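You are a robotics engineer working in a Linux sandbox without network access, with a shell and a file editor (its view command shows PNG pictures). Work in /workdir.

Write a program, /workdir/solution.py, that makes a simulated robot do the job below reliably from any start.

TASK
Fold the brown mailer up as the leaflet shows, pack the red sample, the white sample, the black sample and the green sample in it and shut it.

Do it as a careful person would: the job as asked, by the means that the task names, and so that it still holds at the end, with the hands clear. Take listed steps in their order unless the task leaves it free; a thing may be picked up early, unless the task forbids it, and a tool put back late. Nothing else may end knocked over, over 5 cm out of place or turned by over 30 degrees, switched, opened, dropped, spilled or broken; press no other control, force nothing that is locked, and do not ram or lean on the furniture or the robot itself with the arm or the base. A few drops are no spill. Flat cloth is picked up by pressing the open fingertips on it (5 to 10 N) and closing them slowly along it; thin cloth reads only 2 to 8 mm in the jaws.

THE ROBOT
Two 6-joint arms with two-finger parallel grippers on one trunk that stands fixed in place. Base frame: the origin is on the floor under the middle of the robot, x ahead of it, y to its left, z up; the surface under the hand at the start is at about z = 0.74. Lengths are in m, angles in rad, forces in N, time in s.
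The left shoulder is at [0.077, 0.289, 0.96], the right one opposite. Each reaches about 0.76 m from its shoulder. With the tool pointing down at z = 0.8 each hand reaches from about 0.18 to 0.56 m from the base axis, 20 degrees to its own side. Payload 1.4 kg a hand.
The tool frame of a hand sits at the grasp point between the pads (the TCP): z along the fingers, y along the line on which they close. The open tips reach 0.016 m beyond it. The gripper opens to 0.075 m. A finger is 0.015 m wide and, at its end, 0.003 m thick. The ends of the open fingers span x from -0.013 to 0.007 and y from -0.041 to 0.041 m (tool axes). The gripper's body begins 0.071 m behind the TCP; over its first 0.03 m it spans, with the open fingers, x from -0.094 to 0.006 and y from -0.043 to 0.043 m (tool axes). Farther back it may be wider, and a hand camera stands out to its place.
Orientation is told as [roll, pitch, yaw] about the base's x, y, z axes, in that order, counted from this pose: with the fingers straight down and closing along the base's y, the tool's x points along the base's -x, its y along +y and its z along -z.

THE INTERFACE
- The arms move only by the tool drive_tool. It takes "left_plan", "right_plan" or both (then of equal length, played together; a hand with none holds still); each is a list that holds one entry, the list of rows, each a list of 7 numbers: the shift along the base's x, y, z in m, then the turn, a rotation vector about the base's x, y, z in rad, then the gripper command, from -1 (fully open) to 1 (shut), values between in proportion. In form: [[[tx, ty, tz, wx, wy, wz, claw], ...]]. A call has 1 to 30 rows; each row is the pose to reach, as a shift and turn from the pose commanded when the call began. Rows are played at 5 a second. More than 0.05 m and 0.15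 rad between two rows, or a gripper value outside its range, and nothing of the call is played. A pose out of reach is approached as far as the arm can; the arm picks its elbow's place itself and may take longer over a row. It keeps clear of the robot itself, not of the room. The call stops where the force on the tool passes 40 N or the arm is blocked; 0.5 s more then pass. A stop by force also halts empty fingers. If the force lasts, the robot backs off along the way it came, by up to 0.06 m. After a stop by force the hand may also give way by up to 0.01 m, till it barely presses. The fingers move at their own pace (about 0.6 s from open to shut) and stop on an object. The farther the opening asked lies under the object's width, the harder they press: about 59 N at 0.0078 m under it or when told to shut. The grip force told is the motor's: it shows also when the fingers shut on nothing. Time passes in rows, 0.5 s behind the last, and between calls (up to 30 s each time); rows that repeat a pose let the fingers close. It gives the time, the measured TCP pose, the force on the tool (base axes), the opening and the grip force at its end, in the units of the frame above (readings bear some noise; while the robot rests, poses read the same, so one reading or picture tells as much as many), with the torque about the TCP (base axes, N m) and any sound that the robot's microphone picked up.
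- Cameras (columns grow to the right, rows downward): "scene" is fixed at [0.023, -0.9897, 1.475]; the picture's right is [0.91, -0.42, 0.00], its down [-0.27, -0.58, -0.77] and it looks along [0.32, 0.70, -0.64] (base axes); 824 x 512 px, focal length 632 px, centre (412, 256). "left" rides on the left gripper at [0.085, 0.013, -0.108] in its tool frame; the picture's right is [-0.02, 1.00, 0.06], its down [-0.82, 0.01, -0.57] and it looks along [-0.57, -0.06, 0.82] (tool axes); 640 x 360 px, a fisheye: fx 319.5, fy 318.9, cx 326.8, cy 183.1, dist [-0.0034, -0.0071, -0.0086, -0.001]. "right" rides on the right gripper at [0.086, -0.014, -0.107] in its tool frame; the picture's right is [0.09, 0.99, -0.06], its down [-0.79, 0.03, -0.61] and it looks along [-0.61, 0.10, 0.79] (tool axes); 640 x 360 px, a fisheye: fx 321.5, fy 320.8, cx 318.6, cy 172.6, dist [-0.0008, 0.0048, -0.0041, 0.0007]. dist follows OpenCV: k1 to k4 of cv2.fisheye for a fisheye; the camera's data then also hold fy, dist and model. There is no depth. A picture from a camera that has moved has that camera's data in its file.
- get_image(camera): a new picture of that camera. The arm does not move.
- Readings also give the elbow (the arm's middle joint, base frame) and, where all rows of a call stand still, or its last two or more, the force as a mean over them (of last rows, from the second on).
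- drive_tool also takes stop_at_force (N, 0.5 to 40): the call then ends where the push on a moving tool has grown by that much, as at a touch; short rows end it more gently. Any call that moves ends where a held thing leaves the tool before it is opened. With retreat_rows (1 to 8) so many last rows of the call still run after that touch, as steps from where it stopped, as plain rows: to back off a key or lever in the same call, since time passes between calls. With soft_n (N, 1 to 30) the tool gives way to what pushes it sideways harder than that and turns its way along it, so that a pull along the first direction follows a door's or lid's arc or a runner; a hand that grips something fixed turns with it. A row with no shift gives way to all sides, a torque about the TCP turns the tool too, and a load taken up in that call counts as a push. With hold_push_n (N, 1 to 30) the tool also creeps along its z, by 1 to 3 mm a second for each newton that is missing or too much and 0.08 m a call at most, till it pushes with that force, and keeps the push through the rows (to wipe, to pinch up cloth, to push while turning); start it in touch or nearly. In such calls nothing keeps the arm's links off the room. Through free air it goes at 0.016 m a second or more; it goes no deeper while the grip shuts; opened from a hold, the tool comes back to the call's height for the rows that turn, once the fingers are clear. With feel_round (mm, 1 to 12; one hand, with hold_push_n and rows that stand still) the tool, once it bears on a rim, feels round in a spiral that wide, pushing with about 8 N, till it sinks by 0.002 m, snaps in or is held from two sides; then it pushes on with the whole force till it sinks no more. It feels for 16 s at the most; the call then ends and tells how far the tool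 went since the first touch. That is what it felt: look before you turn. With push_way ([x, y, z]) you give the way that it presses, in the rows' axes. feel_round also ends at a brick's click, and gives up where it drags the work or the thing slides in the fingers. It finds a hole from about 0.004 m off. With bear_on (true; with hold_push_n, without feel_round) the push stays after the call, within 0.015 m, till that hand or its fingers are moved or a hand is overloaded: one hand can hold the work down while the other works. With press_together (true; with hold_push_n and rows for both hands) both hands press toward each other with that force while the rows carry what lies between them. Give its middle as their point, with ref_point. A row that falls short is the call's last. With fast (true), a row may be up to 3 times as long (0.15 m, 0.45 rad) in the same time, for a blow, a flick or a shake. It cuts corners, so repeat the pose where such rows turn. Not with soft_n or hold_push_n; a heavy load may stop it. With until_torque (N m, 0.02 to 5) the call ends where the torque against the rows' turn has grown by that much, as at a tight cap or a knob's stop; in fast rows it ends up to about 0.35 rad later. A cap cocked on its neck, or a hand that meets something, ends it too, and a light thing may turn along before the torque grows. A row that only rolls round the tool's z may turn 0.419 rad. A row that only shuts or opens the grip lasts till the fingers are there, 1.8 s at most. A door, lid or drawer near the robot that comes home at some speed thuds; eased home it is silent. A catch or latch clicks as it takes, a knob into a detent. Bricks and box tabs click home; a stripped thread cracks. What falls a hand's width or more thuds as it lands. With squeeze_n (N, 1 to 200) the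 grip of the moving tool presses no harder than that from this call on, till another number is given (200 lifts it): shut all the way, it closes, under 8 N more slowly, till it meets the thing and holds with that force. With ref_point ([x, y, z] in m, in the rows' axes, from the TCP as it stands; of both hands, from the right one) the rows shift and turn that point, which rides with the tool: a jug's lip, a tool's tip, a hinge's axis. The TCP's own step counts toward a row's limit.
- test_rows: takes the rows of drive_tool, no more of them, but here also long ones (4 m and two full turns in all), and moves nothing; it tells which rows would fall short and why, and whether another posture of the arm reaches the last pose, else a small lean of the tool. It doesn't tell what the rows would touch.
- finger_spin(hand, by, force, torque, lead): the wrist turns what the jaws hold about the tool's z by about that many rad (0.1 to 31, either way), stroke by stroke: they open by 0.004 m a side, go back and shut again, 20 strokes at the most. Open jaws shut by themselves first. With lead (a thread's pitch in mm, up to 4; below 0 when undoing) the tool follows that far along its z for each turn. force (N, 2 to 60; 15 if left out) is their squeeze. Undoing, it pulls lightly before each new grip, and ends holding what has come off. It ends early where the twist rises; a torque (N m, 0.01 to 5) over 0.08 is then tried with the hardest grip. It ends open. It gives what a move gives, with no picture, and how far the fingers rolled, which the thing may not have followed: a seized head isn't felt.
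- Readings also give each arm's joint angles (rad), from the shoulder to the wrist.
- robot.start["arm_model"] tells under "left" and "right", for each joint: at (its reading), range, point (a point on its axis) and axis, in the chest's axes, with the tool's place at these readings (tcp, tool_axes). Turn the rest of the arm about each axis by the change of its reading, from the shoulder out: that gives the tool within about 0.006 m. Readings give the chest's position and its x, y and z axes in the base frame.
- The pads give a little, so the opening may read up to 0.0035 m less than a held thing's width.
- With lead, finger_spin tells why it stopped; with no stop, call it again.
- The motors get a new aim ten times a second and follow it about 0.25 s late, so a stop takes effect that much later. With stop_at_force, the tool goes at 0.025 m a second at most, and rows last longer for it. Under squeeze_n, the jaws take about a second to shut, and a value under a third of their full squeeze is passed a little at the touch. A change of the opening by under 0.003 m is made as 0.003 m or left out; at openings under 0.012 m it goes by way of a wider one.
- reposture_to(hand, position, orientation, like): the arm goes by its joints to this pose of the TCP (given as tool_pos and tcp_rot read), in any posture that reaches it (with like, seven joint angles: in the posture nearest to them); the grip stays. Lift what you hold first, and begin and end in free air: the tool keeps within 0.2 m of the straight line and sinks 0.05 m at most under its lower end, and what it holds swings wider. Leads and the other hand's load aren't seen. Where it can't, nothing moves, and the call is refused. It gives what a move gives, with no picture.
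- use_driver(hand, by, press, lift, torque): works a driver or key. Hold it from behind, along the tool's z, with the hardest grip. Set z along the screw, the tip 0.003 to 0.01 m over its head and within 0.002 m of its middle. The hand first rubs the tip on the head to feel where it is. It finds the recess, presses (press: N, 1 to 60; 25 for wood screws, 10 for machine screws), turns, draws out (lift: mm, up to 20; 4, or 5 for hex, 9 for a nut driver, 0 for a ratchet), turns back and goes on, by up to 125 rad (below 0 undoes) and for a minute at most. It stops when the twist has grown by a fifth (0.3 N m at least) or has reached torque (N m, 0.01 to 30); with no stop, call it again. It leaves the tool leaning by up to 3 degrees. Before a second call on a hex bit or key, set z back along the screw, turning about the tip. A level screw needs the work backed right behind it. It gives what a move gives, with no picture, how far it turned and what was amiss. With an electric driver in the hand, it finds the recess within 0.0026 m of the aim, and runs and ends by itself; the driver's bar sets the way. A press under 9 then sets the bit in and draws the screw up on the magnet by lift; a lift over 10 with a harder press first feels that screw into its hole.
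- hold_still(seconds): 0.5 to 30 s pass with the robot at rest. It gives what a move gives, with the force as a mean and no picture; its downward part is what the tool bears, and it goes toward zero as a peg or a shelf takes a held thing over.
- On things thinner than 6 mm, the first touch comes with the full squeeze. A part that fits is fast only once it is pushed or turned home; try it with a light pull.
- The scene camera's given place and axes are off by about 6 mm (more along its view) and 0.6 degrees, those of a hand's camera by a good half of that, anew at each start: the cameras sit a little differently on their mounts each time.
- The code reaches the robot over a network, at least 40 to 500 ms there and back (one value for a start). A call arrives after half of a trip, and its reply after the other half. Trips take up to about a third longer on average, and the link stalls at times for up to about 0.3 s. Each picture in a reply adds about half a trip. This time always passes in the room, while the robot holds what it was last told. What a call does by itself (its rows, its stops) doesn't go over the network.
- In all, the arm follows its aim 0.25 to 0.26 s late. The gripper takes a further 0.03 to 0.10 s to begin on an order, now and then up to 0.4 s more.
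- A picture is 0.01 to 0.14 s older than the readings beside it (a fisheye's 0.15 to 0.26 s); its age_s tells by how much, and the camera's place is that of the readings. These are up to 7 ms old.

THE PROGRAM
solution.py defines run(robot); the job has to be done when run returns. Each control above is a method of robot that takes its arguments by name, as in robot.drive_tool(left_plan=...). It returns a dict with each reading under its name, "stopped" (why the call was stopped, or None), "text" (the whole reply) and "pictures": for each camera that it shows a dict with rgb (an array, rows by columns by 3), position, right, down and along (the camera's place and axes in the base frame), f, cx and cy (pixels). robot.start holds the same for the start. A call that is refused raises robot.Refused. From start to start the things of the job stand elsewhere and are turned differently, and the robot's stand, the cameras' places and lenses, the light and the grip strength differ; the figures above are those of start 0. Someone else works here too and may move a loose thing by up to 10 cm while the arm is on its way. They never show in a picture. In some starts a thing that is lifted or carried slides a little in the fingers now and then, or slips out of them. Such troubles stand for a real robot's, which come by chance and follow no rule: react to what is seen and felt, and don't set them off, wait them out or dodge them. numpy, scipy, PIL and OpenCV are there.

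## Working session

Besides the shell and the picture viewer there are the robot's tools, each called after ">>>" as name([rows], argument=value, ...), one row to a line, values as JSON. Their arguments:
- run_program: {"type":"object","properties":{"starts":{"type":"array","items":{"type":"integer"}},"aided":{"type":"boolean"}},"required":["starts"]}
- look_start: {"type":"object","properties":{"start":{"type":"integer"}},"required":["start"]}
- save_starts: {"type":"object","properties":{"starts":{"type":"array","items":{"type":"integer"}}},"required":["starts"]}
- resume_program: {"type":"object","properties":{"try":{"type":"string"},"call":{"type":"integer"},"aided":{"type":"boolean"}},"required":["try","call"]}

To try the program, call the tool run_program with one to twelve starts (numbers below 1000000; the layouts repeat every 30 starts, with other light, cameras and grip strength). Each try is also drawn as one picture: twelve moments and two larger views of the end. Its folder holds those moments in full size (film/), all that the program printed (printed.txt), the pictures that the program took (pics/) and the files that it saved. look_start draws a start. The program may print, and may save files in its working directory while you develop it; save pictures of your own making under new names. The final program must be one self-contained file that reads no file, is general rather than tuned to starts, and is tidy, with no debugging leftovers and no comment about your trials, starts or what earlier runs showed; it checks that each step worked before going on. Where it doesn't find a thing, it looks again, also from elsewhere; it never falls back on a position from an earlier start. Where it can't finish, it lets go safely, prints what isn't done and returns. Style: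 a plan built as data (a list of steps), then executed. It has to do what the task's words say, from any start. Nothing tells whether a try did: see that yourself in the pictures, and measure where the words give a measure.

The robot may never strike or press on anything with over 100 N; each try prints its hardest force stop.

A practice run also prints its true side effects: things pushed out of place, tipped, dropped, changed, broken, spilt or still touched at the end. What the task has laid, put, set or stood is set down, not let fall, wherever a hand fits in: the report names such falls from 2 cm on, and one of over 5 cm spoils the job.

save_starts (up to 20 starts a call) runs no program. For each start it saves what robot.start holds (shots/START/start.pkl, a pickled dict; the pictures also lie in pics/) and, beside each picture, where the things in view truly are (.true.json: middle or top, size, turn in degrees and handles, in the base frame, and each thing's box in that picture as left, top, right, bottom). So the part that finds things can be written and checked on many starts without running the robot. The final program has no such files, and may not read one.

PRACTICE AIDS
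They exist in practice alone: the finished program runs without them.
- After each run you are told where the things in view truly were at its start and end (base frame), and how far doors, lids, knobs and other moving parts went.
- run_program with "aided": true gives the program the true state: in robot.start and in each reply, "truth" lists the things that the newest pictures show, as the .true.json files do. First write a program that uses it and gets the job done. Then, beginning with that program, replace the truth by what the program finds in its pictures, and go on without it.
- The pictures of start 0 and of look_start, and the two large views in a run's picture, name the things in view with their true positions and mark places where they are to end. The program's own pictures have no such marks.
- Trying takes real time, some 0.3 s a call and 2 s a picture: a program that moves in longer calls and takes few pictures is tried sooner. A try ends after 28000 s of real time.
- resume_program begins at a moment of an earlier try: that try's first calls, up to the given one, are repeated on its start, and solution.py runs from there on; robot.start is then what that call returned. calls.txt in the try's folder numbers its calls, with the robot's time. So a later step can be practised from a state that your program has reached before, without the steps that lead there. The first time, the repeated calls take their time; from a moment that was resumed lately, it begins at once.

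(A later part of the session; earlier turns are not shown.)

```bash
cd /workdir && cat src/30_eyes.py src/35_table.py
```

```text
# ---------------------------------------------------------------- pictures

GLARE = 252


class View:
    """One picture. Its camera's true pose, and with it the robot's outline, are filled in by Eyes."""

    def __init__(self, camera, picture, joints, gaps):
        self.camera, self.joints, self.gaps = camera, joints, gaps
        self.rgb = cv2.GaussianBlur(np.float32(picture["rgb"]), (0, 0), 0.8) + 4
        self.focal = np.array([picture["f"], picture.get("fy") or picture["f"]])
        self.centre = np.array([picture["cx"], picture["cy"]])
        self.fisheye = picture["dist"] if picture.get("model") == "fisheye" else None
        self.pose = shift(*np.multiply(picture["position"], 1000))
        left, _, right = np.linalg.svd(np.transpose([picture["right"], picture["down"], picture["along"]]))
        self.pose[:3, :3] = left @ right
        self.mount = inv(links(camera, joints[camera])[-1]) @ self.pose if camera in SIDE else self.pose
        self.slack = np.zeros(6)
        self.clear = self.tint = self.brown = self.card = None

    def pixels(self, local):
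        """Where points, given in the camera's own frame, fall in the picture."""
        if self.fisheye is None:
            return self.centre + self.focal * local[..., :2] / np.maximum(local[..., 2:], 1)
        radius = np.hypot(local[..., :1], local[..., 1:2]) + 1e-9
        angle = np.minimum(np.arctan2(radius, local[..., 2:]), 1.4)
        bent = angle * np.polyval([*self.fisheye[::-1], 1], angle ** 2)
        return self.centre + self.focal * local[..., :2] * (bent / radius)

    def project(self, points):
        return self.pixels(carry(inv(self.pose), points))

    def read(self, image, points):
        """The image's values at these points of the room, 0 outside the picture."""
        where = np.float32(self.project(points))
        return cv2.remap(image, where if where.ndim == 3 else where[None], None, cv2.INTER_LINEAR)

    def hide(self, balls):
        """Mark what the robot covers, and the dark corners of a fisheye."""
        clear = np.ones(self.rgb.shape[:2], np.uint8)
        if self.fisheye is not None:
            clear = cv2.circle(0 * clear, np.int32(self.centre).tolist(), int(0.96 * self.focal[0]), 1, -1)
            carriages = self.centre + self.focal * [(-0.6, 0.3), (0.6, 1)]
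            cv2.rectangle(clear, *np.int32(carriages).tolist(), 0, -1)
        ring = np.arange(0, 360, 30)[:, None]
        for middle, radius in zip(carry(inv(self.pose), balls[:, :3]), balls[:, 3]):
            if middle[2] > 0 and norm(middle) > 1.05 * radius:
                axes = np.linalg.svd(middle[None])[2] * radius / np.sqrt(1 - radius ** 2 / (middle @ middle))
                cv2.fillPoly(clear, [np.int32(self.pixels(middle + cos(ring) * axes[1] + sin(ring) * axes[2]))], 0)
        self.clear = np.float32(clear)

    def balance(self, white):
        """Express the colours against the table's: brightness, warmth and greenness, all as logarithms."""
        red, green, blue = np.moveaxis(np.log(self.rgb / np.float32(white)), -1, 0)
        self.tint = np.dstack([green, red - blue, green - (red + blue) / 2])
        self.brown = ramp(red - blue, 0.09, 0.25) * self.clear
        self.card = 2 * self.brown - self.clear

    def without(self, mask):
        """This view with a part of it blanked out."""
        view, rest = copy(self), 1 - cv2.dilate(mask, np.ones((5, 5)))
        view.clear, view.brown = self.clear * rest, self.brown * rest
        return view

    def silhouette(self, mailer, folds, names=PANELS):
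        mask = np.zeros(self.rgb.shape[:2], np.uint8)
        for name, pose in panel_poses(folds).items():
            for face in (-CARD / 2, CARD / 2) if name in names else ():
                outline = self.project(carry(mailer @ pose @ shift(z=face), EDGES[name][0]))
                cv2.fillPoly(mask, [np.int32(np.clip(outline, -3000, 3000) * 8)], 1, shift=3)
        return np.float32(mask)

    def outline(self, mailer, folds, names):
        """The points of these panels that bound the mailer in the picture, and the outward way at each."""
        points, ways = [], []
        for name, pose in panel_poses(folds).items():
            if name in names:
                edge, way, corner = EDGES[name]
                points.append([carry(pose @ shift(z=face), edge[corner > 3]) for face in (-CARD / 2, CARD / 2)])
                ways.append(way[corner > 3] @ pose[:3, :3].T)
        points, ways = np.tile(np.concatenate(points, 1), (1, 2, 1)), np.vstack(ways)
        spots = self.project(carry(mailer, points))
        along = self.project(carry(mailer, points[0] + np.r_[ways, -ways])) - spots[0]
        outward = along[:, ::-1] * (1, -1) / (norm(along, axis=1, keepdims=True) + 1e-9)
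        outer = ((spots * outward).sum(-1).argmax(0), np.arange(len(outward)))
        points, spots = points[outer], spots[outer]
        covered = profile(self.silhouette(mailer, folds), spots, outward, [-4, -2, 2, 3.5, 5]) > 0.5
        keep = (covered == (True, True, False, False, False)).all(1)
        return points[keep], spots[keep], outward[keep]

    def card_edges(self, spots, outward, span):
        """How far outward of each spot the card ends, in pixels, and whether it ends within the span."""
        steps = np.arange(-span - 5, span + 5.1, 0.5)
        blue, warmth, clear = (profile(image, spots, outward, steps)
                               for image in (self.rgb[..., 2], self.tint[..., 1], self.clear))
        inner, outer = np.s_[:, 2:-18], np.s_[:, 18:-2]
        slope = blue[:, 11:-9] - blue[:, 9:-11]
        likely = (warmth[inner] - warmth[outer] > 0.15) & (blue[outer] > 1.2 * blue[inner])
        strength = slope * likely * (clear[inner] * clear[outer] > 0.9)
        rows, peak = np.arange(len(spots)), 1 + strength[:, 1:-1].argmax(1)
        before, at, after = (slope[rows, peak + step] for step in (-1, 0, 1))
        fine = np.clip(0.25 * (before - after) / np.minimum(before - 2 * at + after, -1e-6), -0.5, 0.5)
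        return steps[10 + peak] + fine, (strength[rows, peak] > 2.5) & (at >= np.maximum(before, after))


def profile(image, spots, ways, steps):
    """The image's values along a line through each spot."""
    where = spots[:, None] + ways[:, None] * np.asarray(steps)[:, None]
    return ndimage.map_coordinates(image, [where[..., 1], where[..., 0]], order=1)


def palest(views, points, percent):
    """The colour of the bare table, taken from the palest of these points of it."""
    seen = np.vstack([view.read(view.rgb, points)[view.read(view.clear, points) > 0.99] for view in views])
    white = np.median(seen[seen[:, 2] >= np.percentile(seen[:, 2], 100 - percent)], 0)
    shaded = seen[(seen.max(1) < GLARE) & (seen[:, 2] > 0.7 * white[2])]
    if white.max() > GLARE and len(shaded) > 20:
        return np.median(shaded / shaded[:, 2:], 0) * white[2]
    return white


def slopes(function, values, which):
    """The derivatives of a function by some of its values."""
    steps, base = 0.01 * np.eye(len(values)), function(values)
    result = np.zeros((len(base), len(values)))
    for index in which:
        result[:, index] = (function(values + steps[index]) - base) / 0.01
    return result


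def fingertip(brightness, guess):
    """The pixel at which the dark finger near this guess ends."""
    corner = np.int32(guess) - (25, 22)
    patch = brightness[corner[1]:corner[1] + 50, corner[0]:corner[0] + 50]
    patch = cv2.resize(patch, None, fx=4, fy=4, interpolation=cv2.INTER_CUBIC)
    level = (np.percentile(patch[-30:], 15) + np.percentile(patch[:40], 30)) / 2
    for _ in range(2):
        blobs = ndimage.label(patch < level)[0]
        rows, columns = np.nonzero(blobs == 1 + np.bincount(blobs[-1], minlength=2)[1:].argmax())
        end = rows < rows.min() + 12
        column, row = columns[end].mean(), rows[end].mean() - 6.5
        level = ndimage.map_coordinates(patch, [[row - 15, row + 23], [column] * 2], order=1, mode="nearest").mean()
    return corner + (np.array([column, row]) + 0.5) / 4 - 0.5


class Eyes:
    """Keeps the mailer's place and the errors of the arms and cameras fitted to the pictures.

    The flat blank serves as the gauge. Each arm has 24 errors: the offsets and the gains of its
    joints, and a shift and turn each of its base and of its camera.
    """
    PART = {"left": np.arange(24), "right": np.arange(24, 48), "scene": np.arange(48, 54)}
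    SPOT, HEIGHT = np.arange(54, 57), 57

    def __init__(self):
        arm = np.diag([0.5] * 3 + [2.3] * 3 + [0.7] * 6 + [3] * 3 + [0.5, 0.5, 0.3] + [4] * 3 + [0.35] * 3)
        arm[12:14, 3:6] += 2.3 * np.array([(4.3, 0, 0), (0, 1.6, -0.75)])  # wrist offsets turn the tips more than move them
        spread = block_diag(arm, arm, np.diag([6, 6, 15, 0.6, 0.6, 0.6, 50, 50, 20, 10]))
        self.doubt = spread @ spread.T
        self.state = np.r_[np.zeros(57), 742]
        self.white = {}

    @property
    def spot(self):
        return self.state[self.SPOT]

    @property
    def table(self):
        return self.state[self.HEIGHT] - CARD / 2

    def mailer(self, state=None):
        x, y, yaw, z = (self.state if state is None else state)[-4:]
        return shift(x, y, z) @ turn(z=yaw)

    def tool(self, hand, joints, state=None):
        """Where the tool truly is when the joints read like this."""
        offsets, gains, base, _ = (self.state if state is None else state)[self.PART[hand]].reshape(4, 6)
        joints = joints + offsets + gains / 100 * (joints - JOINT_MIDDLE)
        return arm_base(hand) @ nudge(base) @ inv(arm_base(hand)) @ links(hand, joints)[-1]

    def joints(self, hand, pose):
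        """How the joints read when the tool truly has this pose, and what they have to spare."""
        offsets, gains, base, _ = self.state[self.PART[hand]].reshape(4, 6)
        joints, spare = joints_for(hand, arm_base(hand) @ inv(arm_base(hand) @ nudge(base)) @ pose)
        joints = joints - offsets - gains / 100 * (joints - JOINT_MIDDLE)
        return joints, min(spare, *(joints - JOINT_RANGE[0]), *(JOINT_RANGE[1] - joints))

    def before_trunk(self, hand, pose, gap):
        """How far the robot, by its readings, takes the arm to be from the room that it guards."""
        return before_trunk(arm_balls(hand, links(hand, self.joints(hand, pose)[0])[-1], gap))

    def camera(self, view, state):
        on_mount = view.mount @ nudge(state[self.PART[view.camera][-6:]])
        return self.tool(view.camera, view.joints[view.camera], state) @ on_mount if view.camera in SIDE else on_mount

    def develop(self, views):
        """Give the views their true poses, mask the robot and take the colour cast out."""
        for view in views:
            view.pose = self.camera(view, self.state) @ nudge(view.slack)
            balls = {hand: arm_balls(hand, self.tool(hand, view.joints[hand]), view.gaps[hand]) for hand in SIDE}
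            view.hide(np.vstack([some[:-2] if hand == view.camera else some + (0, 0, 0, 8)
                                 for hand, some in balls.items()]))
        top = grid(np.arange(320, 680, 8), np.arange(-500, 500, 8), [self.table])
        for camera in {view.camera for view in views} - set(self.white):
            self.white[camera] = palest([view for view in views if view.camera == camera], top, 25)
        for view in views:
            view.balance(self.white[view.camera])

    def fit_mounts(self, views):
        """Correct the place of each hand's camera by where it sees its own open fingertips."""
        for hand in SIDE:
            own = [view for view in views if view.camera == hand]
            view, mount = own[0], self.PART[hand][-6:]
            tips = [(7.5, side * (np.mean([each.gaps[hand] for each in own]) / 2 + 1.5), 15) for side in (1, -1)]

            def expected(state):
                return view.pixels(carry(inv(view.mount @ nudge(state[mount])), tips)).ravel()

            brightness = np.median([each.rgb.max(2) for each in own], 0)
            seen = np.ravel([fingertip(brightness, guess) for guess in expected(self.state).reshape(2, 2)])
            start = self.state.copy()
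            for _ in range(3):
                slope = slopes(expected, self.state, mount)
                gain = self.doubt @ slope.T @ inv(slope @ self.doubt @ slope.T + 0.6 ** 2 * np.eye(4))
                self.state = start + gain @ (seen - expected(self.state) + slope @ (self.state - start))
            self.doubt -= gain @ slope @ self.doubt

    def seek(self, views, folds, spots, step):
        """The spot, near one of these, where the mailer's shape best matches the brown in the views."""
        inside, outside = card_points(folds, 33), grid(np.arange(-180, 370, 26), np.arange(-286, 287, 26), [0])
        away = cKDTree(card_points(folds, 8)[:, :2]).query(outside[:, :2])[0]
        outside = outside[(away > 12) & (away < 45)]

        def score(some):
            on, off = (lay_out(some, points + (0, 0, self.table)) for points in (inside, outside))
            return sum(view.read(view.card, on).sum(1) - view.read(view.brown, off).sum(1) for view in views)

        return climb(score, spots, step, 4)

    def fit(self, views, folds, names=PANELS, spans=(16, 10, 6, 4, 3), learn=False):
        """Fit the mailer's outline to the views; with learn, fit the errors of the arms as well.

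        Returns the share of the outline in view that was found where it should be.
        """
        free = np.arange(len(self.state)) if learn else self.SPOT
        start, doubt = self.state.copy(), self.doubt.copy()
        doubt[self.SPOT, self.SPOT] += np.square([30, 30, 10])
        looseness = np.diag(1 / np.square([1.2, 1.2, 1.2, 0.25, 0.25, 0.25]))
        for span in spans:
            weight = inv(doubt)
            pull = weight @ (start - self.state)
            terms, hits, wanted = [], 0, 0
            for view in views:
                view.pose = self.camera(view, self.state) @ nudge(view.slack)
                points, spots, outward = view.outline(self.mailer(), folds, names)
                miss, found = view.card_edges(spots, outward, span)
                local = carry(inv(view.pose) @ self.mailer(), points)
                by_camera = slopes(lambda six: (view.pixels(carry(inv(nudge(six)), local)) * outward).sum(1),
                                   np.zeros(6), range(6))
                back = inv(self.camera(view, self.state)) @ self.mailer()
                by_state = slopes(lambda state: change(np.eye(4), back @ inv(self.mailer(state)) @ self.camera(view, state)),
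                                  self.state, np.intersect1d(free, [*self.PART[view.camera], *self.SPOT, self.HEIGHT]))
                trust = by_camera.T * found / ((span / 4) ** 2 + miss ** 2)
                stiff = trust @ by_camera
                push = trust @ miss + stiff @ view.slack
                give = inv(stiff + looseness * (1 if view.camera in SIDE else 400))
                weight += by_state.T @ (stiff - stiff @ give @ stiff) @ by_state
                pull += by_state.T @ (push - stiff @ give @ push)
                terms.append((give @ push, give @ stiff @ by_state))
                hits += np.sum(found & (abs(miss) < 1.5))
                wanted += np.sum(profile(view.clear, spots, outward, [-4, 4]).min(1) > 0.9)
            step = np.zeros(len(start))
            step[free] = solve(weight[np.ix_(free, free)], pull[free])
            self.state += step
            for view, (slack, relief) in zip(views, terms):
                view.slack = slack - relief @ step
        share = hits / max(wanted, 60)
        if learn and share > 0.6:
            self.doubt = inv(weight)
        elif learn:
            self.state = start
        self.develop(views)
        return share

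    def likeliest(self, views, folds, changes):
        """The one of these changes to the folds that best matches the views, or else is the smallest."""
        def match(angles):
            shapes = (view.silhouette(self.mailer(), {**folds, **angles}) for view in views)
            return (sum(np.vdot(shape, view.card) for shape, view in zip(shapes, views))
                    - 4 * sum(abs(angle - folds[name]) for name, angle in angles.items()))

        return max(changes, key=match)


# ---------------------------------------------------------------- things on the table


def paint(view, colour):
    """How much each pixel looks like the top of this sample, from 0 to 1."""
    light, warmth, green = np.moveaxis(view.tint, -1, 0)
    grey = ramp(warmth, 0.25, 0.1) * ramp(abs(green), 0.12, 0.07)
    dark = ramp(light - cv2.blur(cv2.dilate(light, np.ones((45, 45))), (25, 25)), -0.3, -0.55)
    like = {"red": ramp(warmth - 2 * green, 0.45, 0.7) * ramp(green - 0.1 * ramp(warmth, 0.75, 1.2), -0.02, -0.06),
            "green": ramp(green, 0.07, 0.14),
            "black": grey * np.maximum(dark * ramp(light, -0.25, -0.5), ramp(light, -0.7, -1)),
            "white": grey * (1 - dark) * ramp(light, -1, -0.7)}[colour]
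    return like * view.clear


def sample_rim(floor):
    """Points round the foot of a sample, the way outward at each, and the way to its top."""
    rim, along, corner = (part[::2] for part in trace(SAMPLE[:2] / 2 * [(1, 1), (1, -1), (-1, -1), (-1, 1)]))
    return rim[corner > 3] + (0, 0, floor), np.cross((0, 0, 1), along[corner > 3]), SAMPLE * (0, 0, 1)


def find_sample(views, colour, floor, spots, step):
    """The spot, near one of these, where a sample of this colour lies, and how well it matches (0 to 1).

    A sample has a painted top with a groove along it, and brown sides.
    """
    rim, outward, up = sample_rim(floor)
    top = np.vstack([rim - 1.5 * outward, grid((-20, 0, 20), (-11, 11), [floor])]) + up
    shape = (top[abs(top[:, 1]) > 3], grid(np.linspace(-29, 29, 8), [0], [floor]) + up,
             rim + 0.2 * up, rim + 0.85 * up, rim + 2 * outward + up, rim + 4 * outward, rim + up)
    looks = []
    for view in views:
        like = paint(view, colour)
        line = np.log(view.rgb[..., 0 if colour == "green" else 1]) * (-1 if colour == "white" else 1)
        line = cv2.morphologyEx(line, cv2.MORPH_TOPHAT, np.ones((9, 9)))
        ridge = line / (cv2.dilate(line, np.ones((5, 5))) + 1e-6) if len(views) == 1 else 1.5
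        line = ramp(line, 0.03, 0.1) * ridge * view.clear
        line = np.maximum(line, 0.5 * ramp(cv2.GaussianBlur(line, (0, 0), 3), 0.05, 0.3))
        slope = np.hypot(*np.gradient(cv2.GaussianBlur(np.log(view.rgb[..., 2]), (0, 0), 1.2)))
        looks.append((view, like, line, ramp(slope, 0.006, 0.025) * view.clear, view.brown * (1 - like),
                      view.clear - (view.brown if colour == "white" else like)))

    def score(some):
        face, groove, low, high, beyond, before, border = (lay_out(some, points) for points in shape)
        normals = lay_out(some * (0, 0, 1), outward)
        total, seen = np.full((6, len(some)), 0.01), np.full((6, len(some)), 0.05)
        for view, like, line, edge, side, unlike in looks:
            rays = view.pose[:3, 3] - high
            distance = norm(rays, axis=-1)
            shown = ramp((rays * normals).sum(-1) / distance, 0.08, 0.4)
            clear = view.read(view.clear, high)
            sides = (view.read(side, low) + view.read(side, high)) / 2
            parts = ((view.read(like, face), clear), (view.read(unlike, beyond), clear),
                     (sides * shown + 0.015 * clear, clear * (shown + 0.025)),
                     (view.read(view.brown, before) * shown, clear * shown),
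                     (view.read(line, groove), view.read(view.clear, groove)), (view.read(edge, border), clear))
            sharpness = (view.focal[0] / distance[:, 0]) ** 2
            total += sharpness * [found.mean(1) for found, _ in parts]
            seen += sharpness * [could.mean(1) for _, could in parts]
        face, beyond, sides, before, groove, border = np.minimum(total / seen, 1)
        return (face * (0.1 + 0.9 * beyond) * (0.2 + 0.8 * sides) * (1 - 0.7 * before) * (0.15 + 0.85 * groove)
                * (0.1 + 0.9 * border))

    return climb(score, spots, step, 7)


def mean_seen(views, images, points):
    """The mean of the views' images over each set of points; a point that no view shows counts as 0."""
    return (sum(view.read(image, points) for view, image in zip(views, images))
            / (0.1 + sum(view.read(view.clear, points) for view in views))).mean(1)


def find_upturned(views, floor, spots, step):
    """As find_sample, for a sample that shows its underside: it is brown all over."""
    rim, outward, up = sample_rim(floor)
    inside = np.vstack([rim - 1.5 * outward, rim - 1.5 * outward + up, rim * (0.5, 0.5, 1) + up])
    likes = [view.brown * ramp(abs(view.tint[..., 2]), 0.13, 0.07) for view in views]

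    def score(some):
        body, low, high = (lay_out(some, points) for points in (inside, rim + 3 * outward, rim + 3 * outward + up))
        bounded = sum(np.maximum(view.read(view.clear - view.brown, low), view.read(view.clear - view.brown, high))
                      for view in views)
        shown = sum(np.maximum(view.read(view.clear, low), view.read(view.clear, high)) for view in views)
        return mean_seen(views, likes, body) ** 2 * (bounded / (0.1 + shown)).mean(1)

    return climb(score, spots, step, 7)


def find_packed(views, colour, floor, spots):
    """As find_sample, for a sample on the brown floor of the box: only its paint tells it."""
    top = grid(np.linspace(-28, 28, 8), (-18, -12, -6, 6, 12, 18), [floor + SAMPLE[2]])
    likes = [paint(view, colour) for view in views]
    return climb(lambda some: mean_seen(views, likes, lay_out(some, top)), spots, (5, 5, 12), 4)


class Table:
    """A map of the table top: how far each place is from its near edge and from anything in the way."""
    CELL, X, Y = 5, np.arange(60, 1000, 5), np.arange(-800, 801, 5)

    def __init__(self, views, mailer, samples):
        """The mailer and the samples, which can be moved, do not count as being in the way."""
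        height = mailer[2, 3] - CARD / 2
        cells = grid(self.X, self.Y, [height]).reshape(len(self.X), len(self.Y), 3)
        x, y = cells[..., 0], cells[..., 1]
        boxes = lay_out(samples, grid((-0.5, 0.5), (-0.5, 0.5), (0, 1)) * (SAMPLE + (10, 10, 2)) + (0, 0, height))
        bare, seen = 0.05, 0.05
        for view in views:
            light, warmth, green = np.moveaxis(cv2.GaussianBlur(view.tint, (0, 0), 1), -1, 0)
            plain = (np.hypot(*np.gradient(light)) < 0.022) & (abs(warmth) < 0.24) & (abs(green) < 0.08) & (light > -0.9)
            plain, shown = cv2.erode(np.float32(plain), np.ones((5, 5))), cv2.erode(view.clear, np.ones((25, 25)))
            for corners in view.project(boxes):
                cv2.fillConvexPoly(shown, cv2.convexHull(np.int32(corners)), 0)
            rays = view.pose[:3, 3] - cells
            weight = view.read(cv2.erode(shown, np.ones((5, 5))), cells) * view.focal[0] * rays[..., 2] / (rays ** 2).sum(-1)
            bare, seen = bare + weight * view.read(plain, cells), seen + weight
        loose = np.vstack([carry(mailer, card_points({}, 8)), *sample_points(samples)])
        away = cKDTree(loose[:, :2]).query(cells[..., :2], distance_upper_bound=50)[0]
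        bare, covered = bare / seen, away < 26

        def edges(slope):
            """On lines of this slope: how sharply the bare top ends, and where, toward the robot and toward the wall."""
            use = ~covered & (abs(y) < 500)
            line = np.int32(np.clip((x - slope * y - self.X[0])[use] / self.CELL, 0, len(self.X) - 1))
            level = (np.bincount(line, bare[use], len(self.X)) + 1) / (np.bincount(line, None, len(self.X)) + 1)
            wide = ndimage.uniform_filter1d(level, 9)
            near = (np.roll(wide, -7) ** 4 - level) * (self.X < 380)
            far = (np.roll(wide, 7) - level) * (self.X > self.X[near.argmax()] + 530)
            return near.max() + far.max(), slope, self.X[near.argmax()], self.X[far.argmax()]

        _, self.slope, self.near, far = max(map(edges, np.arange(-0.2, 0.2, 0.005)))
        depth = x - self.slope * y
        fringe = (depth < self.near + 25) | ((x < 250) & (abs(y) < 420))  # the edge, and the robot's own shadow
        blobs = ndimage.label((ndimage.uniform_filter(bare, 2) < 0.5) & ~covered & ~fringe)[0]
        free = ((blobs == 0) | (np.bincount(blobs.ravel())[blobs] < 30)) & (depth < far)
        patches = ndimage.label(ndimage.distance_transform_edt(free & (depth > self.near)) > 5)[0]
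        top = patches == np.bincount(patches[(away < 8) & (patches > 0)]).argmax()
        free &= (ndimage.distance_transform_edt(~top) <= 6) | fringe
        self.distances = (ndimage.distance_transform_edt(free) - ndimage.distance_transform_edt(~free)) * self.CELL

    def room(self, points):
        where = (np.moveaxis(points[..., :2] - (self.X[0], self.Y[0]), -1, 0)) / self.CELL
        return ndimage.map_coordinates(self.distances, where, order=1, mode="nearest")

    def inset(self, points):
        return points[..., 0] - self.slope * points[..., 1] - self.near


def sample_points(spots, height=0):
    return lay_out(spots, grid(np.linspace(-0.5, 0.5, 7), np.linspace(-0.5, 0.5, 5), [0]) * SAMPLE + (0, 0, height))
```

```bash
cd /workdir && cat src/40_hands.py src/50_job.py
```

```text
# ---------------------------------------------------------------- moving the hands

Aim = namedtuple("Aim", "pose gap wrench")
FULL_SQUEEZE = 200


class Trouble(Exception):
    """A step has not gone as it should."""


def need(condition, otherwise):
    if not condition:
        raise Trouble(otherwise)


def tilt(inward=0, forward=0, spin=0):
    """An attitude of the hand, counted from fingers down; the fingers then point inward and forward."""
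    return turn(y=-forward) @ turn(x=-inward) @ turn(z=spin)


def aim(place, attitude=np.eye(4), gap=0, point=TIP, force=(0, 0, 0), torque=(0, 0, 0), contact=None):
    """The hand with this point of it at the place, exerting a force there (or at contact) and a torque."""
    pose = shift(*place) @ attitude @ DOWN @ shift(*np.negative(point))
    lever = pose[:3, :3] @ (contact or point)
    return Aim(pose, gap, np.r_[force, np.cross(lever, force) + torque])


def placed(frame, goal, side=1):
    """An aim, given in this frame and mirrored if side is -1, in the room."""
    mirror = np.diag([1, side, 1, 1])
    axes = (frame @ mirror)[:3, :3]
    return Aim(frame @ mirror @ goal.pose @ mirror, goal.gap, np.r_[axes @ goal.wrench[:3], side * axes @ goal.wrench[3:]])


def blend(first, second, share):
    return Aim(between(first.pose, second.pose, share), *(a + (b - a) * share for a, b in zip(first[1:], second[1:])))


def strides(first, second, longest, widest):
    step = change(first, second)
    return max(norm(step[:3]) / longest, norm(step[3:]) / widest)


class Hands:
    """Moves the tools to their true aims. The joints are springs, so a force is made by aiming beyond."""

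    def __init__(self, robot, eyes):
        self.robot, self.eyes, self.reading = robot, eyes, robot.start
        self.sent, self.aims, self.drift = {}, {}, {}
        self.heard, self.squeeze, self.margin = "", FULL_SQUEEZE, 0
        for hand in SIDE:
            self.start_afresh(hand, self.gap(hand))

    def gap(self, hand):
        return 1000 * self.reading[f"{hand}_opening"]

    def joints(self, hand):
        roll, pitch, yaw = np.degrees(self.reading[f"{hand}_tcp_rot"])
        place = np.multiply(self.reading[f"{hand}_tool_pos"], 1000)
        return joints_for(hand, shift(*place) @ turn(z=yaw) @ turn(y=pitch) @ turn(x=roll) @ DOWN)[0]

    def pose(self, hand):
        return self.eyes.tool(hand, self.joints(hand))

    def shortfall(self, hand):
        return carry(self.aims[hand].pose, TIP) - carry(self.pose(hand), TIP)

    def start_afresh(self, hand, gap):
        """Command the pose that the hand has, so that the pose from which the next rows count is known."""
        with suppress(self.robot.Refused):
            self.robot.reposture_to(hand=hand, position=list(self.reading[f"{hand}_tool_pos"]),
                                    orientation=list(self.reading[f"{hand}_tcp_rot"]),
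                                    like=list(self.reading[f"{hand}_joint angles"]))
        self.sent[hand] = links(hand, self.joints(hand))[-1]
        self.aims[hand] = Aim(self.pose(hand), gap, np.zeros(6))
        self.drift[hand] = self.joints(hand), np.zeros(6)

    def view(self, camera):
        picture = self.robot.get_image(camera=camera)["pictures"][camera]
        return View(camera, picture, {hand: self.joints(hand) for hand in SIDE}, {hand: self.gap(hand) for hand in SIDE})

    def swing(self, hand, goal, start=None):
        """The way to an aim on which all joints turn evenly."""
        start = start or self.aims[hand]
        first, last = (self.eyes.joints(hand, end.pose)[0] for end in (start, goal))
        count = int(strides(start.pose, goal.pose, 80, 13) + abs(last - first)[5] / 60) + 1
        return [blend(start, goal, share)._replace(pose=self.eyes.tool(hand, first + (last - first) * share))
                for share in np.arange(1, count) / count] + [goal]

    def move(self, paths, speed=150, wait=0, squeeze=None):
        """Lead each hand along its list of aims, in step with the other, then wait for so many seconds.

        A squeeze holds until another is given.
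        """
        self.squeeze, self.margin = squeeze or self.squeeze, 0.5
        rows = [{hand: self.aims[hand] for hand in paths}]
        for index in range(max(map(len, paths.values()))):
            legs = {hand: (rows[-1][hand], path[min(index, len(path) - 1)]) for hand, path in paths.items()}
            count = int(np.ceil(max(max(strides(a.pose, b.pose, speed / 5, 7.5), abs(b.gap - a.gap) / 25,
                                        norm(b.wrench[:3] - a.wrench[:3]) / 6, 1) for a, b in legs.values()) - 1e-6))
            rows += [{hand: blend(*leg, (row + 1) / count) for hand, leg in legs.items()} for row in range(count)]
        rows = rows[1:] + rows[-1:] * round(5 * wait)
        while rows:
            rows = self.play(rows)

    def command(self, hand, goal):
        """The pose to ask for: beyond the aim by what the friction and the wanted force take up."""
        joints = self.eyes.joints(hand, goal.pose)[0]
        before, way = self.drift[hand]
        way = np.clip(way + 2 * (joints - before), -1, 1)
        self.drift[hand] = joints, way
        joints = joints + way * JOINT_LAG + joint_torques(hand, joints, goal.wrench) / JOINT_STIFFNESS
        pose = links(hand, np.clip(joints, JOINT_RANGE[0] + self.margin, JOINT_RANGE[1] - self.margin))[-1]
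        return shift(x=max(0, -before_trunk(arm_balls(hand, pose, goal.gap)))) @ pose

    def play(self, rows):
        """Send the rows, and return those that are left if the robot breaks off."""
        orders, last = [], self.sent
        for index, row in enumerate(rows):
            poses = {hand: self.command(hand, goal) for hand, goal in row.items()}
            count = 1 + int(max(strides(last[hand], poses[hand], 49, 8.4) for hand in row))
            orders += [(index, {hand: between(last[hand], poses[hand], (part + 1) / count) for hand in row})
                       for part in range(count)]
            last = poses
        for first in range(0, len(orders), 30):
            batch = orders[first:first + 30]
            plans = {f"{hand}_plan": [[self.order(hand, poses[hand], rows[index][hand].gap) for index, poses in batch]]
                     for hand in rows[0]}
            try:
                self.reading = self.robot.drive_tool(**plans, squeeze_n=self.squeeze)
            except self.robot.Refused as refusal:
                raise Trouble(refusal) from refusal
            text, stopped = self.reading["text"], self.reading["stopped"]
            self.heard += "".join(re.findall(r"heard:.*", text))
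            if stopped or "out of reach" in text:
                number = re.search(r"row (\d+)", stopped or text)
                index = batch[min(int(number[1]), len(batch)) - 1 if number else 0][0]
                return self.take_up(rows[index:], stopped)
            self.sent.update(batch[-1][1])
            self.aims.update(rows[batch[-1][0]])
        return []

    def take_up(self, rows, stopped):
        """The rows to go on with after a joint has met its end, a finger has lost touch or a press has jolted."""
        holding = {hand: goal for hand, goal in self.aims.items() if hand not in rows[0]}
        for hand, goal in {**(holding if stopped else {}), **rows[0]}.items():
            self.start_afresh(hand, goal.gap)
        rows = [{**holding, **row} for row in rows]
        if not stopped:
            self.margin += 2
            need(self.margin < 7 and "at its end" in self.reading["text"], "a pose was out of reach")
        elif "left the tool" not in stopped:
            hand = "left" if "left hand" in stopped else "right"
            need("force" in stopped and any(norm(row[hand].wrench[:3]) > 3 for row in rows[:5]), stopped)
            rows = [{**row, hand: row[hand]._replace(wrench=0.75 * row[hand].wrench)} for row in rows]
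        return [{**self.aims, **holding}] * 2 + rows

    def order(self, hand, pose, gap):
        step = change(self.sent[hand], pose)
        return np.r_[step[:3] / 1000, np.radians(step[3:]), np.clip(1 - 2 * gap / WIDEST, -1, 1)].tolist()


# ---------------------------------------------------------------- the job and what is known about it

CAMERAS = ("left", "right", "scene")
HOME = aim((260, 270, 930), gap=WIDEST)
LOOKOUT = aim((-70, 125, 170), tilt(0, 8, -10), WIDEST)
SURVEY = [aim(place, tilt(*attitude), WIDEST) for place, attitude in (
    ((250, 300, 970), (0, 0, 0)), ((260, 100, 970), (0, 0, 0)), ((400, 170, 950), (0, 0, 60)),
    ((350, 150, 880), (40, 0, 85)), ((330, 100, 860), (25, 0, 0)), ((380, 200, 940), (0, 0, -80)))]
SEARCH = [HOME, aim((400, 260, 920), tilt(0, 10, 30), WIDEST), aim((330, 200, 930), tilt(0, 15, -40), WIDEST)]
CLOSE_UPS = [aim(place, tilt(*attitude), WIDEST) for place, attitude in (
    ((-20, 160, 70), (45, 5, 0)), ((20, 130, 110), (55, 0, 88)), ((-70, 130, 60), (0, 0, 0)),
    ((0, 130, 50), (-10, 27, 0)), ((-10, 170, 130), (25, 5, -75)))]
ANYWHERE = grid(np.arange(170, 760, 14), np.arange(-640, 641, 14), np.arange(0, 180, 45))
NEARBY = grid(range(-24, 25, 8), range(-24, 25, 8), range(-24, 25, 12))


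class Job:
    def __init__(self, robot):
        self.eyes = Eyes()
        self.hands = Hands(robot, self.eyes)
        self.folds = dict.fromkeys(PANELS, 0)
        self.samples, self.packed, self.upturned = {}, {}, {}
        self.table = self.route = self.berth = None

    def go(self, hand, path, other=None, **options):
        """Lead a hand along aims in the mailer's frame, and the other hand along other if that is given."""
        paths = {hand: path, OTHER[hand]: other}
        self.hands.move({hand: [placed(self.eyes.mailer(), goal, SIDE[hand]) for goal in path]
                         for hand, path in paths.items() if path}, **options)

    def visit(self, goal, frame=None, hands=SIDE):
        """Swing the hands through free air to an aim in a frame, the mailer's unless one is given."""
        frame = self.eyes.mailer() if frame is None else frame
        pressing = {hand: self.hands.aims[hand] for hand in hands if self.hands.aims[hand].wrench.any()}
        if pressing:
            self.hands.move({hand: [Aim(shift(z=rise) @ goal.pose, goal.gap, np.zeros(6)) for rise in (0, 5, 15, 60)]
                             for hand, goal in pressing.items()})
        self.hands.move({hand: self.hands.swing(hand, placed(frame, goal, SIDE[hand])) for hand in hands}, 220, 0.2)

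    def look(self, cameras=CAMERAS):
        views = [self.hands.view(camera) for camera in cameras]
        self.eyes.develop(views)
        return views

    def locate(self, views, panels=PANELS):
        """Bring the mailer's place up to date by the outline of these panels."""
        before = self.eyes.spot
        share = self.eyes.fit(views, self.folds, panels)
        if share < 0.55:
            first = self.eyes.spot
            for view in views:
                view.slack = np.zeros(6)
            self.eyes.develop(views)
            around = before + grid(np.arange(-120, 121, 20), np.arange(-120, 121, 20), np.arange(-40, 41, 10))
            self.eyes.state[Eyes.SPOT] = self.eyes.seek(views, self.folds, around, (10, 10, 5))[0]
            again = self.eyes.fit(views, self.folds, panels, (30, 20, 12, 8, 5, 3, 3))
            if again < max(share, 0.3):
                self.eyes.state[Eyes.SPOT] = first if share > 0.3 else before
            need(max(share, again) > 0.3, "the mailer was not seen")

    def inspect(self, shapes=({},)):
        """Look at the box from the lookout. Bring its place up to date, and its folds by the likeliest of the shapes."""
        self.visit(LOOKOUT)
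        views = self.look()
        self.folds.update(self.eyes.likeliest(views, self.folds, shapes))
        self.locate(views, BODY)
        self.folds.update(self.eyes.likeliest(views, self.folds, shapes))
        return views

    def nearer_hand(self, spot):
        return "left" if spot[1] > self.berth[1] else "right"

    def gauge(self, views, name, low, high, step=4):
        """Bring the angle of a crease up to date."""
        self.folds.update(self.eyes.likeliest(views, self.folds, [{name: angle} for angle in range(low, high + 1, step)]))
        return self.folds[name]

    def spy(self, views, colour, spots=ANYWHERE, step=(6, 6, 18)):
        """Note where a sample lies on the table, either way up, if the views show it near one of the spots."""
        self.samples.pop(colour, None)
        beside = [view.without(view.silhouette(self.eyes.mailer(), self.folds)) for view in views]
        spot, match = find_sample(beside if self.folds["back"] else views, colour, self.eyes.table, spots, step)
        if match > (0.15 if colour != "white" else 0.22 if len(views) == 1 else 0.29):
            self.samples[colour], self.upturned[colour] = spot, False
        elif self.table:
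            free = np.minimum(self.table.room(spots), self.table.inset(spots))
            spot, match = find_upturned(beside, self.eyes.table, spots[free >= min(free.max(), 10)], step)
            if match > 0.5:
                self.samples[colour], self.upturned[colour] = spot, True
        return colour in self.samples

    def spy_closely(self, hand, colour, spot):
        """As spy, with the camera of a hand that hovers over the spot, and in the light that is there."""
        views = self.look([hand])
        around = grid(range(-60, 61, 5), range(-60, 61, 5), [self.eyes.table])
        views[0].balance(palest(views, lay_out(spot, around)[0], 60))
        return self.spy(views, colour, spot + NEARBY, (4, 4, 8))

    def holds_card(self, hand, name):
        need(0.7 < self.hands.gap(hand) < 6, f"the {name} is not in the fingers")

    def let_go(self):
        """Stop pressing, open, draw the fingers out and go home, as far as each of that can be done."""
        slack = {hand: Aim(self.hands.pose(hand), goal.gap, np.zeros(6)) for hand, goal in self.hands.aims.items()}
        loose = {hand: goal._replace(gap=max(goal.gap, min(self.hands.gap(hand) + 30, WIDEST)))
                 for hand, goal in slack.items()}
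        with suppress(Trouble):
            self.hands.move({hand: [slack[hand]] + [loose[hand]] * 3 for hand in SIDE}, squeeze=FULL_SQUEEZE)
        for hand, goal in loose.items():
            poses = [goal.pose @ shift(z=-back) for back in (0, 20, 50, 80, 110)]
            poses = [goal.pose] + [pose for pose in poses if self.eyes.joints(hand, pose)[1] > -15]
            poses.append(shift(z=max(self.eyes.table + 130 - poses[-1][2, 3], 0)) @ poses[-1])
            with suppress(Trouble):
                self.hands.move({hand: [goal._replace(pose=pose) for pose in poses]}, 100)
        for hand in SIDE:
            with suppress(Trouble):
                self.visit(HOME, np.eye(4), [hand])


# ---------------------------------------------------------------- finding things


def survey(job):
    """Find the flat blank and the samples, learn the arms' errors and map the table."""
    eyes, views = job.eyes, []
    for goal in SURVEY:
        job.visit(goal, np.eye(4))
        views += [job.hands.view(camera) for camera in (SIDE if views else CAMERAS)]
    eyes.fit_mounts(views)
    eyes.develop(views)
    places = np.arange(220, 620, 30), np.arange(-300, 301, 30)
    guesses = [eyes.seek(views, {}, grid(*places, np.arange(yaw, yaw + 60, 15)), (15, 15, 7))
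               for yaw in range(-150, 180, 60)]
    for spot, _ in sorted(guesses, key=lambda guess: -guess[1]):
        eyes.state[Eyes.SPOT] = *spot[:2], wrap(spot[2])
        if eyes.fit(views, {}, spans=(40, 30, 20, 12, 8, 5, 3, 3), learn=True) > 0.6:
            break
    else:
        raise Trouble("the flat mailer was not seen")
    for colour in COLOURS:
        job.spy(views, colour)
    take_stock(job)
    job.table = Table(views, eyes.mailer(), list(job.samples.values()))


def take_stock(job):
    """Look all over the table, from one place after another, for the samples whose place is not known."""
    views = []
    missing = [colour for colour in COLOURS if colour not in {**job.samples, **job.packed}]
    for goal in SEARCH:
        if missing:
            job.visit(goal, np.eye(4))
            views += job.look()
            missing = [colour for colour in missing if not job.spy(views, colour)]
    need(not missing, f"the {' and the '.join(missing)} sample cannot be seen")
```

```bash
cd /workdir && cat src/55_carry.py src/57_slide.py
```

```text
# ---------------------------------------------------------------- carrying samples

SQUEEZE, HOVER, MARGINS = 15, 55, (0, -4, -8)
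Grip = namedtuple("Grip", "hand twist lean ahead", defaults=[0])
SLOTS = [(x, side * 42, lean, ahead) for x, lean, ahead in ((29, 38, -8), (-21, 22, 0)) for side in (1, -1)]
DOORSTEPS = ((4, 215), (4, 185), (30, 200), (4, 245))


def on_sample(job, spot, grip, rise=0, gap=WIDEST, press=0):
    frame = shift(*spot[:2], job.eyes.table) @ turn(z=spot[2] + grip.twist)
    return placed(frame, aim((grip.ahead, 0, 6 + rise), tilt(0, grip.lean), gap, force=(0, 0, -press)))


def closely(path):
    """The aims of a path, with more between them."""
    yield path[0]
    for first, second in zip(path, path[1:]):
        count = int(strides(first.pose, second.pose, 22, 7)) + 1
        yield from (blend(first, second, (part + 1) / count) for part in range(count))


def clearance(job, hand, things, path):
    """About how many mm the arm has to spare along a path; things is a tree of points to keep off."""
    least = np.inf
    for goal in closely(path):
        balls = arm_balls(hand, goal.pose, goal.gap)
        middles, radii = balls[:, :3], balls[:, 3]
        height = middles[:, 2] - radii - job.eyes.table
        clutter = np.maximum(job.table.room(middles) - radii - 10 + height / 7, height - 275) / 2
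        least = min(least, 3 * (job.eyes.joints(hand, goal.pose)[1] - 2), before_trunk(balls) - 5, clutter.min(),
                    height[radii > 12].min() - 8, (things.query(middles)[0] - radii - height / 25).min() - 2)
        if least < min(MARGINS):
            break
    return least


def plan_carry(job, colour, choices):
    """A grip on the sample and a spot to which it can be carried, from the first list of spots that has one."""
    spot = job.samples[colour]
    others = [place for name, place in job.samples.items() if name != colour]
    card = carry(job.eyes.mailer(), card_points(job.folds, 8))
    things = cKDTree(np.vstack([card[card[:, 2] > job.eyes.table + 5], np.zeros((1, 3)),
                                *(sample_points(place, job.eyes.table + SAMPLE[2])[0] for place in others)]))
    hand = job.nearer_hand(spot)
    room_for = partial(clearance, job, hand, things)
    options = []
    for twist, cost in ((0, 0), (90, 15), (14, 20), (-14, 20), (27, 35), (-27, 35)):
        for grip in (Grip(hand, twist + half, lean) for half in (0, 180) for lean in (0, 15, -15, 30, -28, 42)):
            room = room_for([on_sample(job, spot, grip)])
            if room > min(MARGINS):
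                room = min(room, room_for(way_to(job, spot, grip)))
                awkward = cost + abs(grip.lean) / 2 + abs(wrap(spot[2] + grip.twist)) / 15
                options.append((awkward - min(room, 25), room, grip))
    for targets, margin, (_, room, grip) in product(choices, MARGINS, sorted(options)):
        for target in targets if room > margin else ():
            if (room_for([on_sample(job, target, grip)]) > margin + 8 and room_for(way_to(job, target, grip)) > margin
                    and room_for(skim(job, spot, target, grip)) > margin):
                return grip, target
    raise Trouble(f"no way to take the {colour} sample")


def way_to(job, spot, grip):
    """From the hand's home to where it hovers over a spot and sees it, coming down only at the end."""
    hover = on_sample(job, spot, grip._replace(ahead=grip.ahead - max(grip.lean, 0) / 2), HOVER)
    home = placed(np.eye(4), HOME, SIDE[grip.hand])
    return [home, *job.hands.swing(grip.hand, hover._replace(pose=shift(-10, 0, 45) @ hover.pose), home), hover]


def skim(job, start, end, grip):
    """The way of a held sample from one spot to another, level and low over the table."""
    start, end = (on_sample(job, spot, grip, 28, 0) for spot in (start, end))
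    return [goal._replace(pose=shift(z=end.pose[2, 3] - goal.pose[2, 3]) @ goal.pose)
            for goal in [start] + job.hands.swing(grip.hand, end, start)]


def take(job, colour, grip):
    """Go to the sample, look at it closely and grip it. Returns the spot where it lies."""
    before = job.samples[colour]
    way = way_to(job, before, grip)
    job.visit(HOME, np.eye(4))
    job.hands.move({grip.hand: way}, 200, 0.2)
    job.spy_closely(grip.hand, colour, before)
    if colour not in job.samples or any(abs(job.samples[colour] - before) > 15):
        job.hands.move({grip.hand: way[::-1]}, 200)
        raise Trouble(f"the {colour} sample is not where it was seen")
    spot = job.samples.pop(colour)
    job.hands.move({grip.hand: [on_sample(job, spot, grip, rise) for rise in (30, 18, 9, 3, 0)]}, wait=0.2)
    job.hands.move({grip.hand: [on_sample(job, spot, grip, gap=0)]}, wait=0.8, squeeze=SQUEEZE)
    still_held(job, colour, grip)
    return spot


def still_held(job, colour, grip):
    width = SAMPLE[0 if grip.twist % 180 == 90 else 1]
    need(abs(job.hands.gap(grip.hand) - width) < 6, f"the {colour} sample is not in the fingers")


def put(job, spot, grip, height, gap, way_out):
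    """Set the held sample down, open to the gap, rise and go on along the way out."""
    at = partial(on_sample, job, spot, grip)
    job.hands.move({grip.hand: [at(height + 8, 0), at(height + 3, 0), at(height, 0, 1.5)]}, 80, 0.2)
    job.hands.move({grip.hand: [at(height, gap)] * 4 + [at(height + 20, gap), at(height + 35, gap)]}, 80)
    job.hands.move({grip.hand: way_out}, squeeze=FULL_SQUEEZE)


def move_sample(job, colour, *choices):
    """Carry a sample to a spot that can be reached, from the first list of spots that has one."""
    grip, target = plan_carry(job, colour, choices)
    spot = take(job, colour, grip)
    job.hands.move({grip.hand: skim(job, spot, target, grip)})
    still_held(job, colour, grip)
    way = way_to(job, target, grip)[::-1]
    put(job, target, grip, 0, WIDEST, way[:1] * 2)
    seen = job.spy_closely(grip.hand, colour, target + (0, 0, wrap(grip.twist, 90)))
    job.hands.move({grip.hand: way}, 200)
    need(seen, f"the {colour} sample is not where it was put")


def in_room(spot, x, y, yaw):
    """A spot given in the frame of another spot, in the room."""
    return np.r_[lay_out(spot, [(x, y, 0)])[0, 0, :2], spot[2] + yaw]


def lay_ready(job, colour, side):
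    """Bring the sample to lie square beside the box, by way of a slanting spot if the wrist needs that."""
    doorsteps = np.array([in_room(job.eyes.spot, x, side * y, yaw) for x, y in DOORSTEPS for yaw in (90, 270)])

    def lies_at(spot, reach):
        off = job.samples[colour] - spot
        return norm(off[:2]) < reach and abs(wrap(off[2], 180)) < 12

    for _ in range(4):
        if any(lies_at(spot, 15) for spot in doorsteps):
            return
        slanting = [spot + (0, side * out, yaw) for out in (30, 80) for yaw in (45, 135, 90) for spot in doorsteps]
        move_sample(job, colour, doorsteps, [spot for spot in slanting if not lies_at(spot, 80)])
    raise Trouble(f"the {colour} sample does not lie ready")


def pack(job, colour):
    """Take the sample by its ends and set it into a free corner of the box."""
    berth_box(job, 2)
    take_stock(job)
    hand = job.nearer_hand(job.samples[colour])
    lay_ready(job, colour, SIDE[hand])
    job.inspect()
    need(at_berth(job, 3), "the box has been pushed aside")
    in_box = partial(in_room, job.eyes.spot)
    taken = np.array([(0, 0, 0), *job.packed.values()])

    def worth(slot):
        return min(norm((taken - in_box(*slot[:2], 0))[:, :2], axis=1).min(), 42), slot[1] * SIDE[hand]

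    x, y, lean, ahead = max(SLOTS, key=worth)
    slot, grip = in_box(x, y, 90), Grip(hand, -90, lean, ahead)
    job.samples[colour][2] = slot[2] + wrap(job.samples[colour][2] - slot[2], 180)
    spot = take(job, colour, grip)
    for *stations, speed in (((spot, 25), (in_box(x - 15, SIDE[hand] * 200, 90), 82), 150),
                             ((in_box(x - 10, y, 90), 82), (slot, 45), 120)):
        job.hands.move({hand: [on_sample(job, place, grip, rise, 0) for place, rise in stations]}, speed)
        still_held(job, colour, grip)
    put(job, slot, grip, CARD, 69, [on_sample(job, in_box(x - 15, y, 90), grip, 110, 69)])
    job.packed[colour] = slot


def is_packed(job, colour):
    """Look into the box. Where the picture leaves doubt, as with brown on brown, go by what the fingers have felt."""
    views = job.inspect()
    spots = np.array([in_room(job.eyes.spot, *spot) for spot in grid(range(-42, 43, 12), range(-72, 73, 12), range(0, 180, 30))])
    spot, match = find_packed(views[:2], colour, job.eyes.table + CARD, spots)
    if match > 0.45:
        job.packed[colour] = spot
        job.samples.pop(colour, None)
    elif match < 0.2 and not job.upturned[colour]:
        job.packed.pop(colour, None)
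    return colour in job.packed


# ---------------------------------------------------------------- sliding the blank to where both hands reach it

BEST_SPOT = np.array([390, 0, 0])
RIM = np.vstack([edge[0][::3] for edge in EDGES.values()])
WRISTS = grid((-20, 25, 70, 115), (-335, -290, -245, 245, 290, 335), [0])
HEELS = grid([90], (-260, 260), [0])  # of the hands, as they reach under the back ears
FINGERS = np.vstack([grid(range(-135, 330, 15), range(-180, 181, 15), [0]), grid(range(-45, 20, 15), range(-315, 316, 15), [0]),
                     grid(range(-30, 50, 15), range(-255, 256, 15), [0])])
FRONT_EARS, EAR_ROOM = grid([-90], (-166, 166), [0]), 282
HUB = 70


def glide(start, end, shares):
    """Spots of the blank on its way between two spots, as it turns about its hub."""
    start, end = (in_room(spot, HUB, 0, 0) for spot in (start, end))
    return np.array([in_room(start + (end - start) * share, -HUB, 0, 0) for share in shares])


def spots_along(route):
    return np.vstack([glide(a, b, np.linspace(0, 1, 2 + int(norm((b - a) * (1, 1, 4)) / 15))) for a, b in zip(route, route[1:])])


def plan_route(job):
    """Choose where to fold the blank, the way to slide it there, and a berth for the box."""
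    table, start = job.table, job.eyes.spot

    def pinch(spots, points, wanted):
        return np.maximum(wanted - table.room(lay_out(spots, points)), 0).max(1)

    spots = BEST_SPOT + grid(np.arange(-24, 25, 4), np.arange(-72, 73, 6), np.arange(-6, 7, 2))
    overhang = np.maximum(18 - table.inset(lay_out(spots, FRONT_EARS)).min(1), 0)
    awkward = (((spots - BEST_SPOT) / (5, 12, 1.5)) ** 2).sum(1) + pinch(spots, WRISTS, 30)
    cramped = np.maximum(EAR_ROOM + 6 - lay_out(spots, FRONT_EARS)[..., 0].min(1), 0)
    job.berth = BEST_SPOT + np.clip(spots[awkward.argmin()] - BEST_SPOT, (-10, -24, -2), (2, 24, 2))
    crowded = 2 * pinch(spots, RIM, 22) + 10 * (table.room(lay_out(spots, RIM)) < 5).sum(1) + pinch(spots, HEELS, 10)
    end = spots[np.argmin(awkward + overhang + 30 * cramped + crowded)]
    routes = [[start, end]]
    for x, y in grid(np.arange(360, 500, 20), np.arange(-80, 161, 20)):
        routes.append([start, *(in_room((x, y, yaw), -HUB, 0, 0) for yaw in (start[2], end[2])), end])

    def cost(route):
        way = spots_along(route)
        return len(way) + 5 * len(route) + 3 * pinch(way, RIM, 30).max() + max(120 - lay_out(way, RIM)[..., 0].min(), 0)

    job.route = min(routes, key=cost)


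def make_room(job):
    """Move aside each sample that the blank or the folding hands would meet."""
    take_stock(job)
    plan_route(job)
    swept = cKDTree(np.vstack([*lay_out(spots_along(job.route), np.vstack([RIM, card_points({}, 20)]))])[:, :2])
    worked = cKDTree(lay_out(job.route[-1], FINGERS)[0, :, :2])

    def leeway(points):
        return np.minimum(swept.query(points[:, :2])[0] - 25, worked.query(points[:, :2])[0] - 20)

    in_the_way = [colour for colour, spot in job.samples.items() if leeway(sample_points(spot)[0]).min() < 0]
    in_the_way.sort(key=lambda colour: abs(job.samples[colour][1]))
    while in_the_way:
        colour = in_the_way.pop()
        spot = job.samples[colour]
        hand = job.nearer_hand(spot)
        places = grid(np.arange(250, 580, 15), SIDE[hand] * np.arange(150, 520, 15))
        free = np.min([leeway(places) - 35, job.table.inset(places) - 42, job.table.room(places) - 60], 0)
        apart = {name: norm(places - other[:2], axis=1) - 85 for name, other in job.samples.items() if name != colour}
        room = np.min([free, *apart.values()], 0)
        if any(job.nearer_hand(job.samples[name]) == hand for name in in_the_way):  # these will want a place too
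            later = np.min([free, *(gap for name, gap in apart.items() if name not in in_the_way)], 0)
            room = np.minimum(room, np.minimum(later, norm(places[:, None] - places, axis=2) - 85).max(1))
        costs = norm(places - spot[:2], axis=1) / 2 + norm(places - (400, SIDE[hand] * 300), axis=1) - 3 * np.minimum(room, 25)
        choices = [places[some][costs[some].argsort()[:60:3]] for some in ((room > least) for least in (0, -8, -16, -24))]
        move_sample(job, colour, *([np.r_[place, spot[2] + yaw] for place in best for yaw in (0, 40, -40, 80, -80)]
                                   for best in choices))


def drag(job, start, end):
    """Press both fingertips on the card and take it from one spot to the other."""
    flat = card_points(job.folds, 12)
    flat = flat[flat[:, 2] < 1]
    tree = cKDTree(flat)
    flat = flat[tree.query_ball_point(flat, 46, return_length=True) >= 43]
    tracks = lay_out(glide(start, end, np.linspace(0, 1, 7)), flat + (0, 0, job.eyes.table + CARD))
    downs, pulls, ups = {}, {}, {}
    for hand, side in SIDE.items():
        costs = norm((tracks[..., :2] - (380, side * 115)) * (1, 1.5), axis=-1) + 5 * np.maximum(50 - job.table.inset(tracks), 0)
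        track = tracks[:, costs.max(0).argmin()]
        lean = tilt(side * 22, 8)
        downs[hand] = [aim(track[0] + (0, 0, z), lean, force=(0, 0, -push)) for z, push in ((60, 0), (8, 0), (2, 0), (0, 8))]
        pulls[hand] = [aim(b, lean, force=5 * (b - a) / (norm(b - a) + 0.1) - (0, 0, 8)) for a, b in zip(track, track[1:])]
        ups[hand] = [aim(track[-1] + (0, 0, z), lean) for z in (0, 10, 70)]
    job.hands.move(downs)
    job.hands.move(pulls, 60, 0.2)
    job.hands.move(ups)


def slide_blank(job):
    while len(job.route) > 1:
        goal = job.route[1]
        for drags in range(12):
            start = job.eyes.spot
            off = in_room(goal, HUB, 0, 0) - in_room(start, HUB, 0, 0)
            leeway = 3 if len(job.route) > 2 else max(1, drags / 4)
            cramped = len(job.route) == 2 and lay_out(start, FRONT_EARS)[..., 0].min() < EAR_ROOM
            if all(abs(off) < leeway * np.array([6, 9, 3])) and not cramped:
                break
            end = glide(start, goal, [min(1, 130 / norm(off * (1, 1, 3.5)))])[0]
            drag(job, start, end)
            job.eyes.state[Eyes.SPOT] = end
            job.visit(SURVEY[1], np.eye(4))
            job.locate(job.look())
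        else:
            raise Trouble("the blank does not follow the fingers")
        del job.route[0]


def calibrate(job):
    """Learn the arms' errors anew, in attitudes like those of the folding."""
    views = []
    for goal in CLOSE_UPS + [LOOKOUT]:
        job.visit(goal)
        views += job.look(SIDE)
    need(job.eyes.fit(views, job.folds, learn=True) > 0.6, "the blank is not where it was")
```

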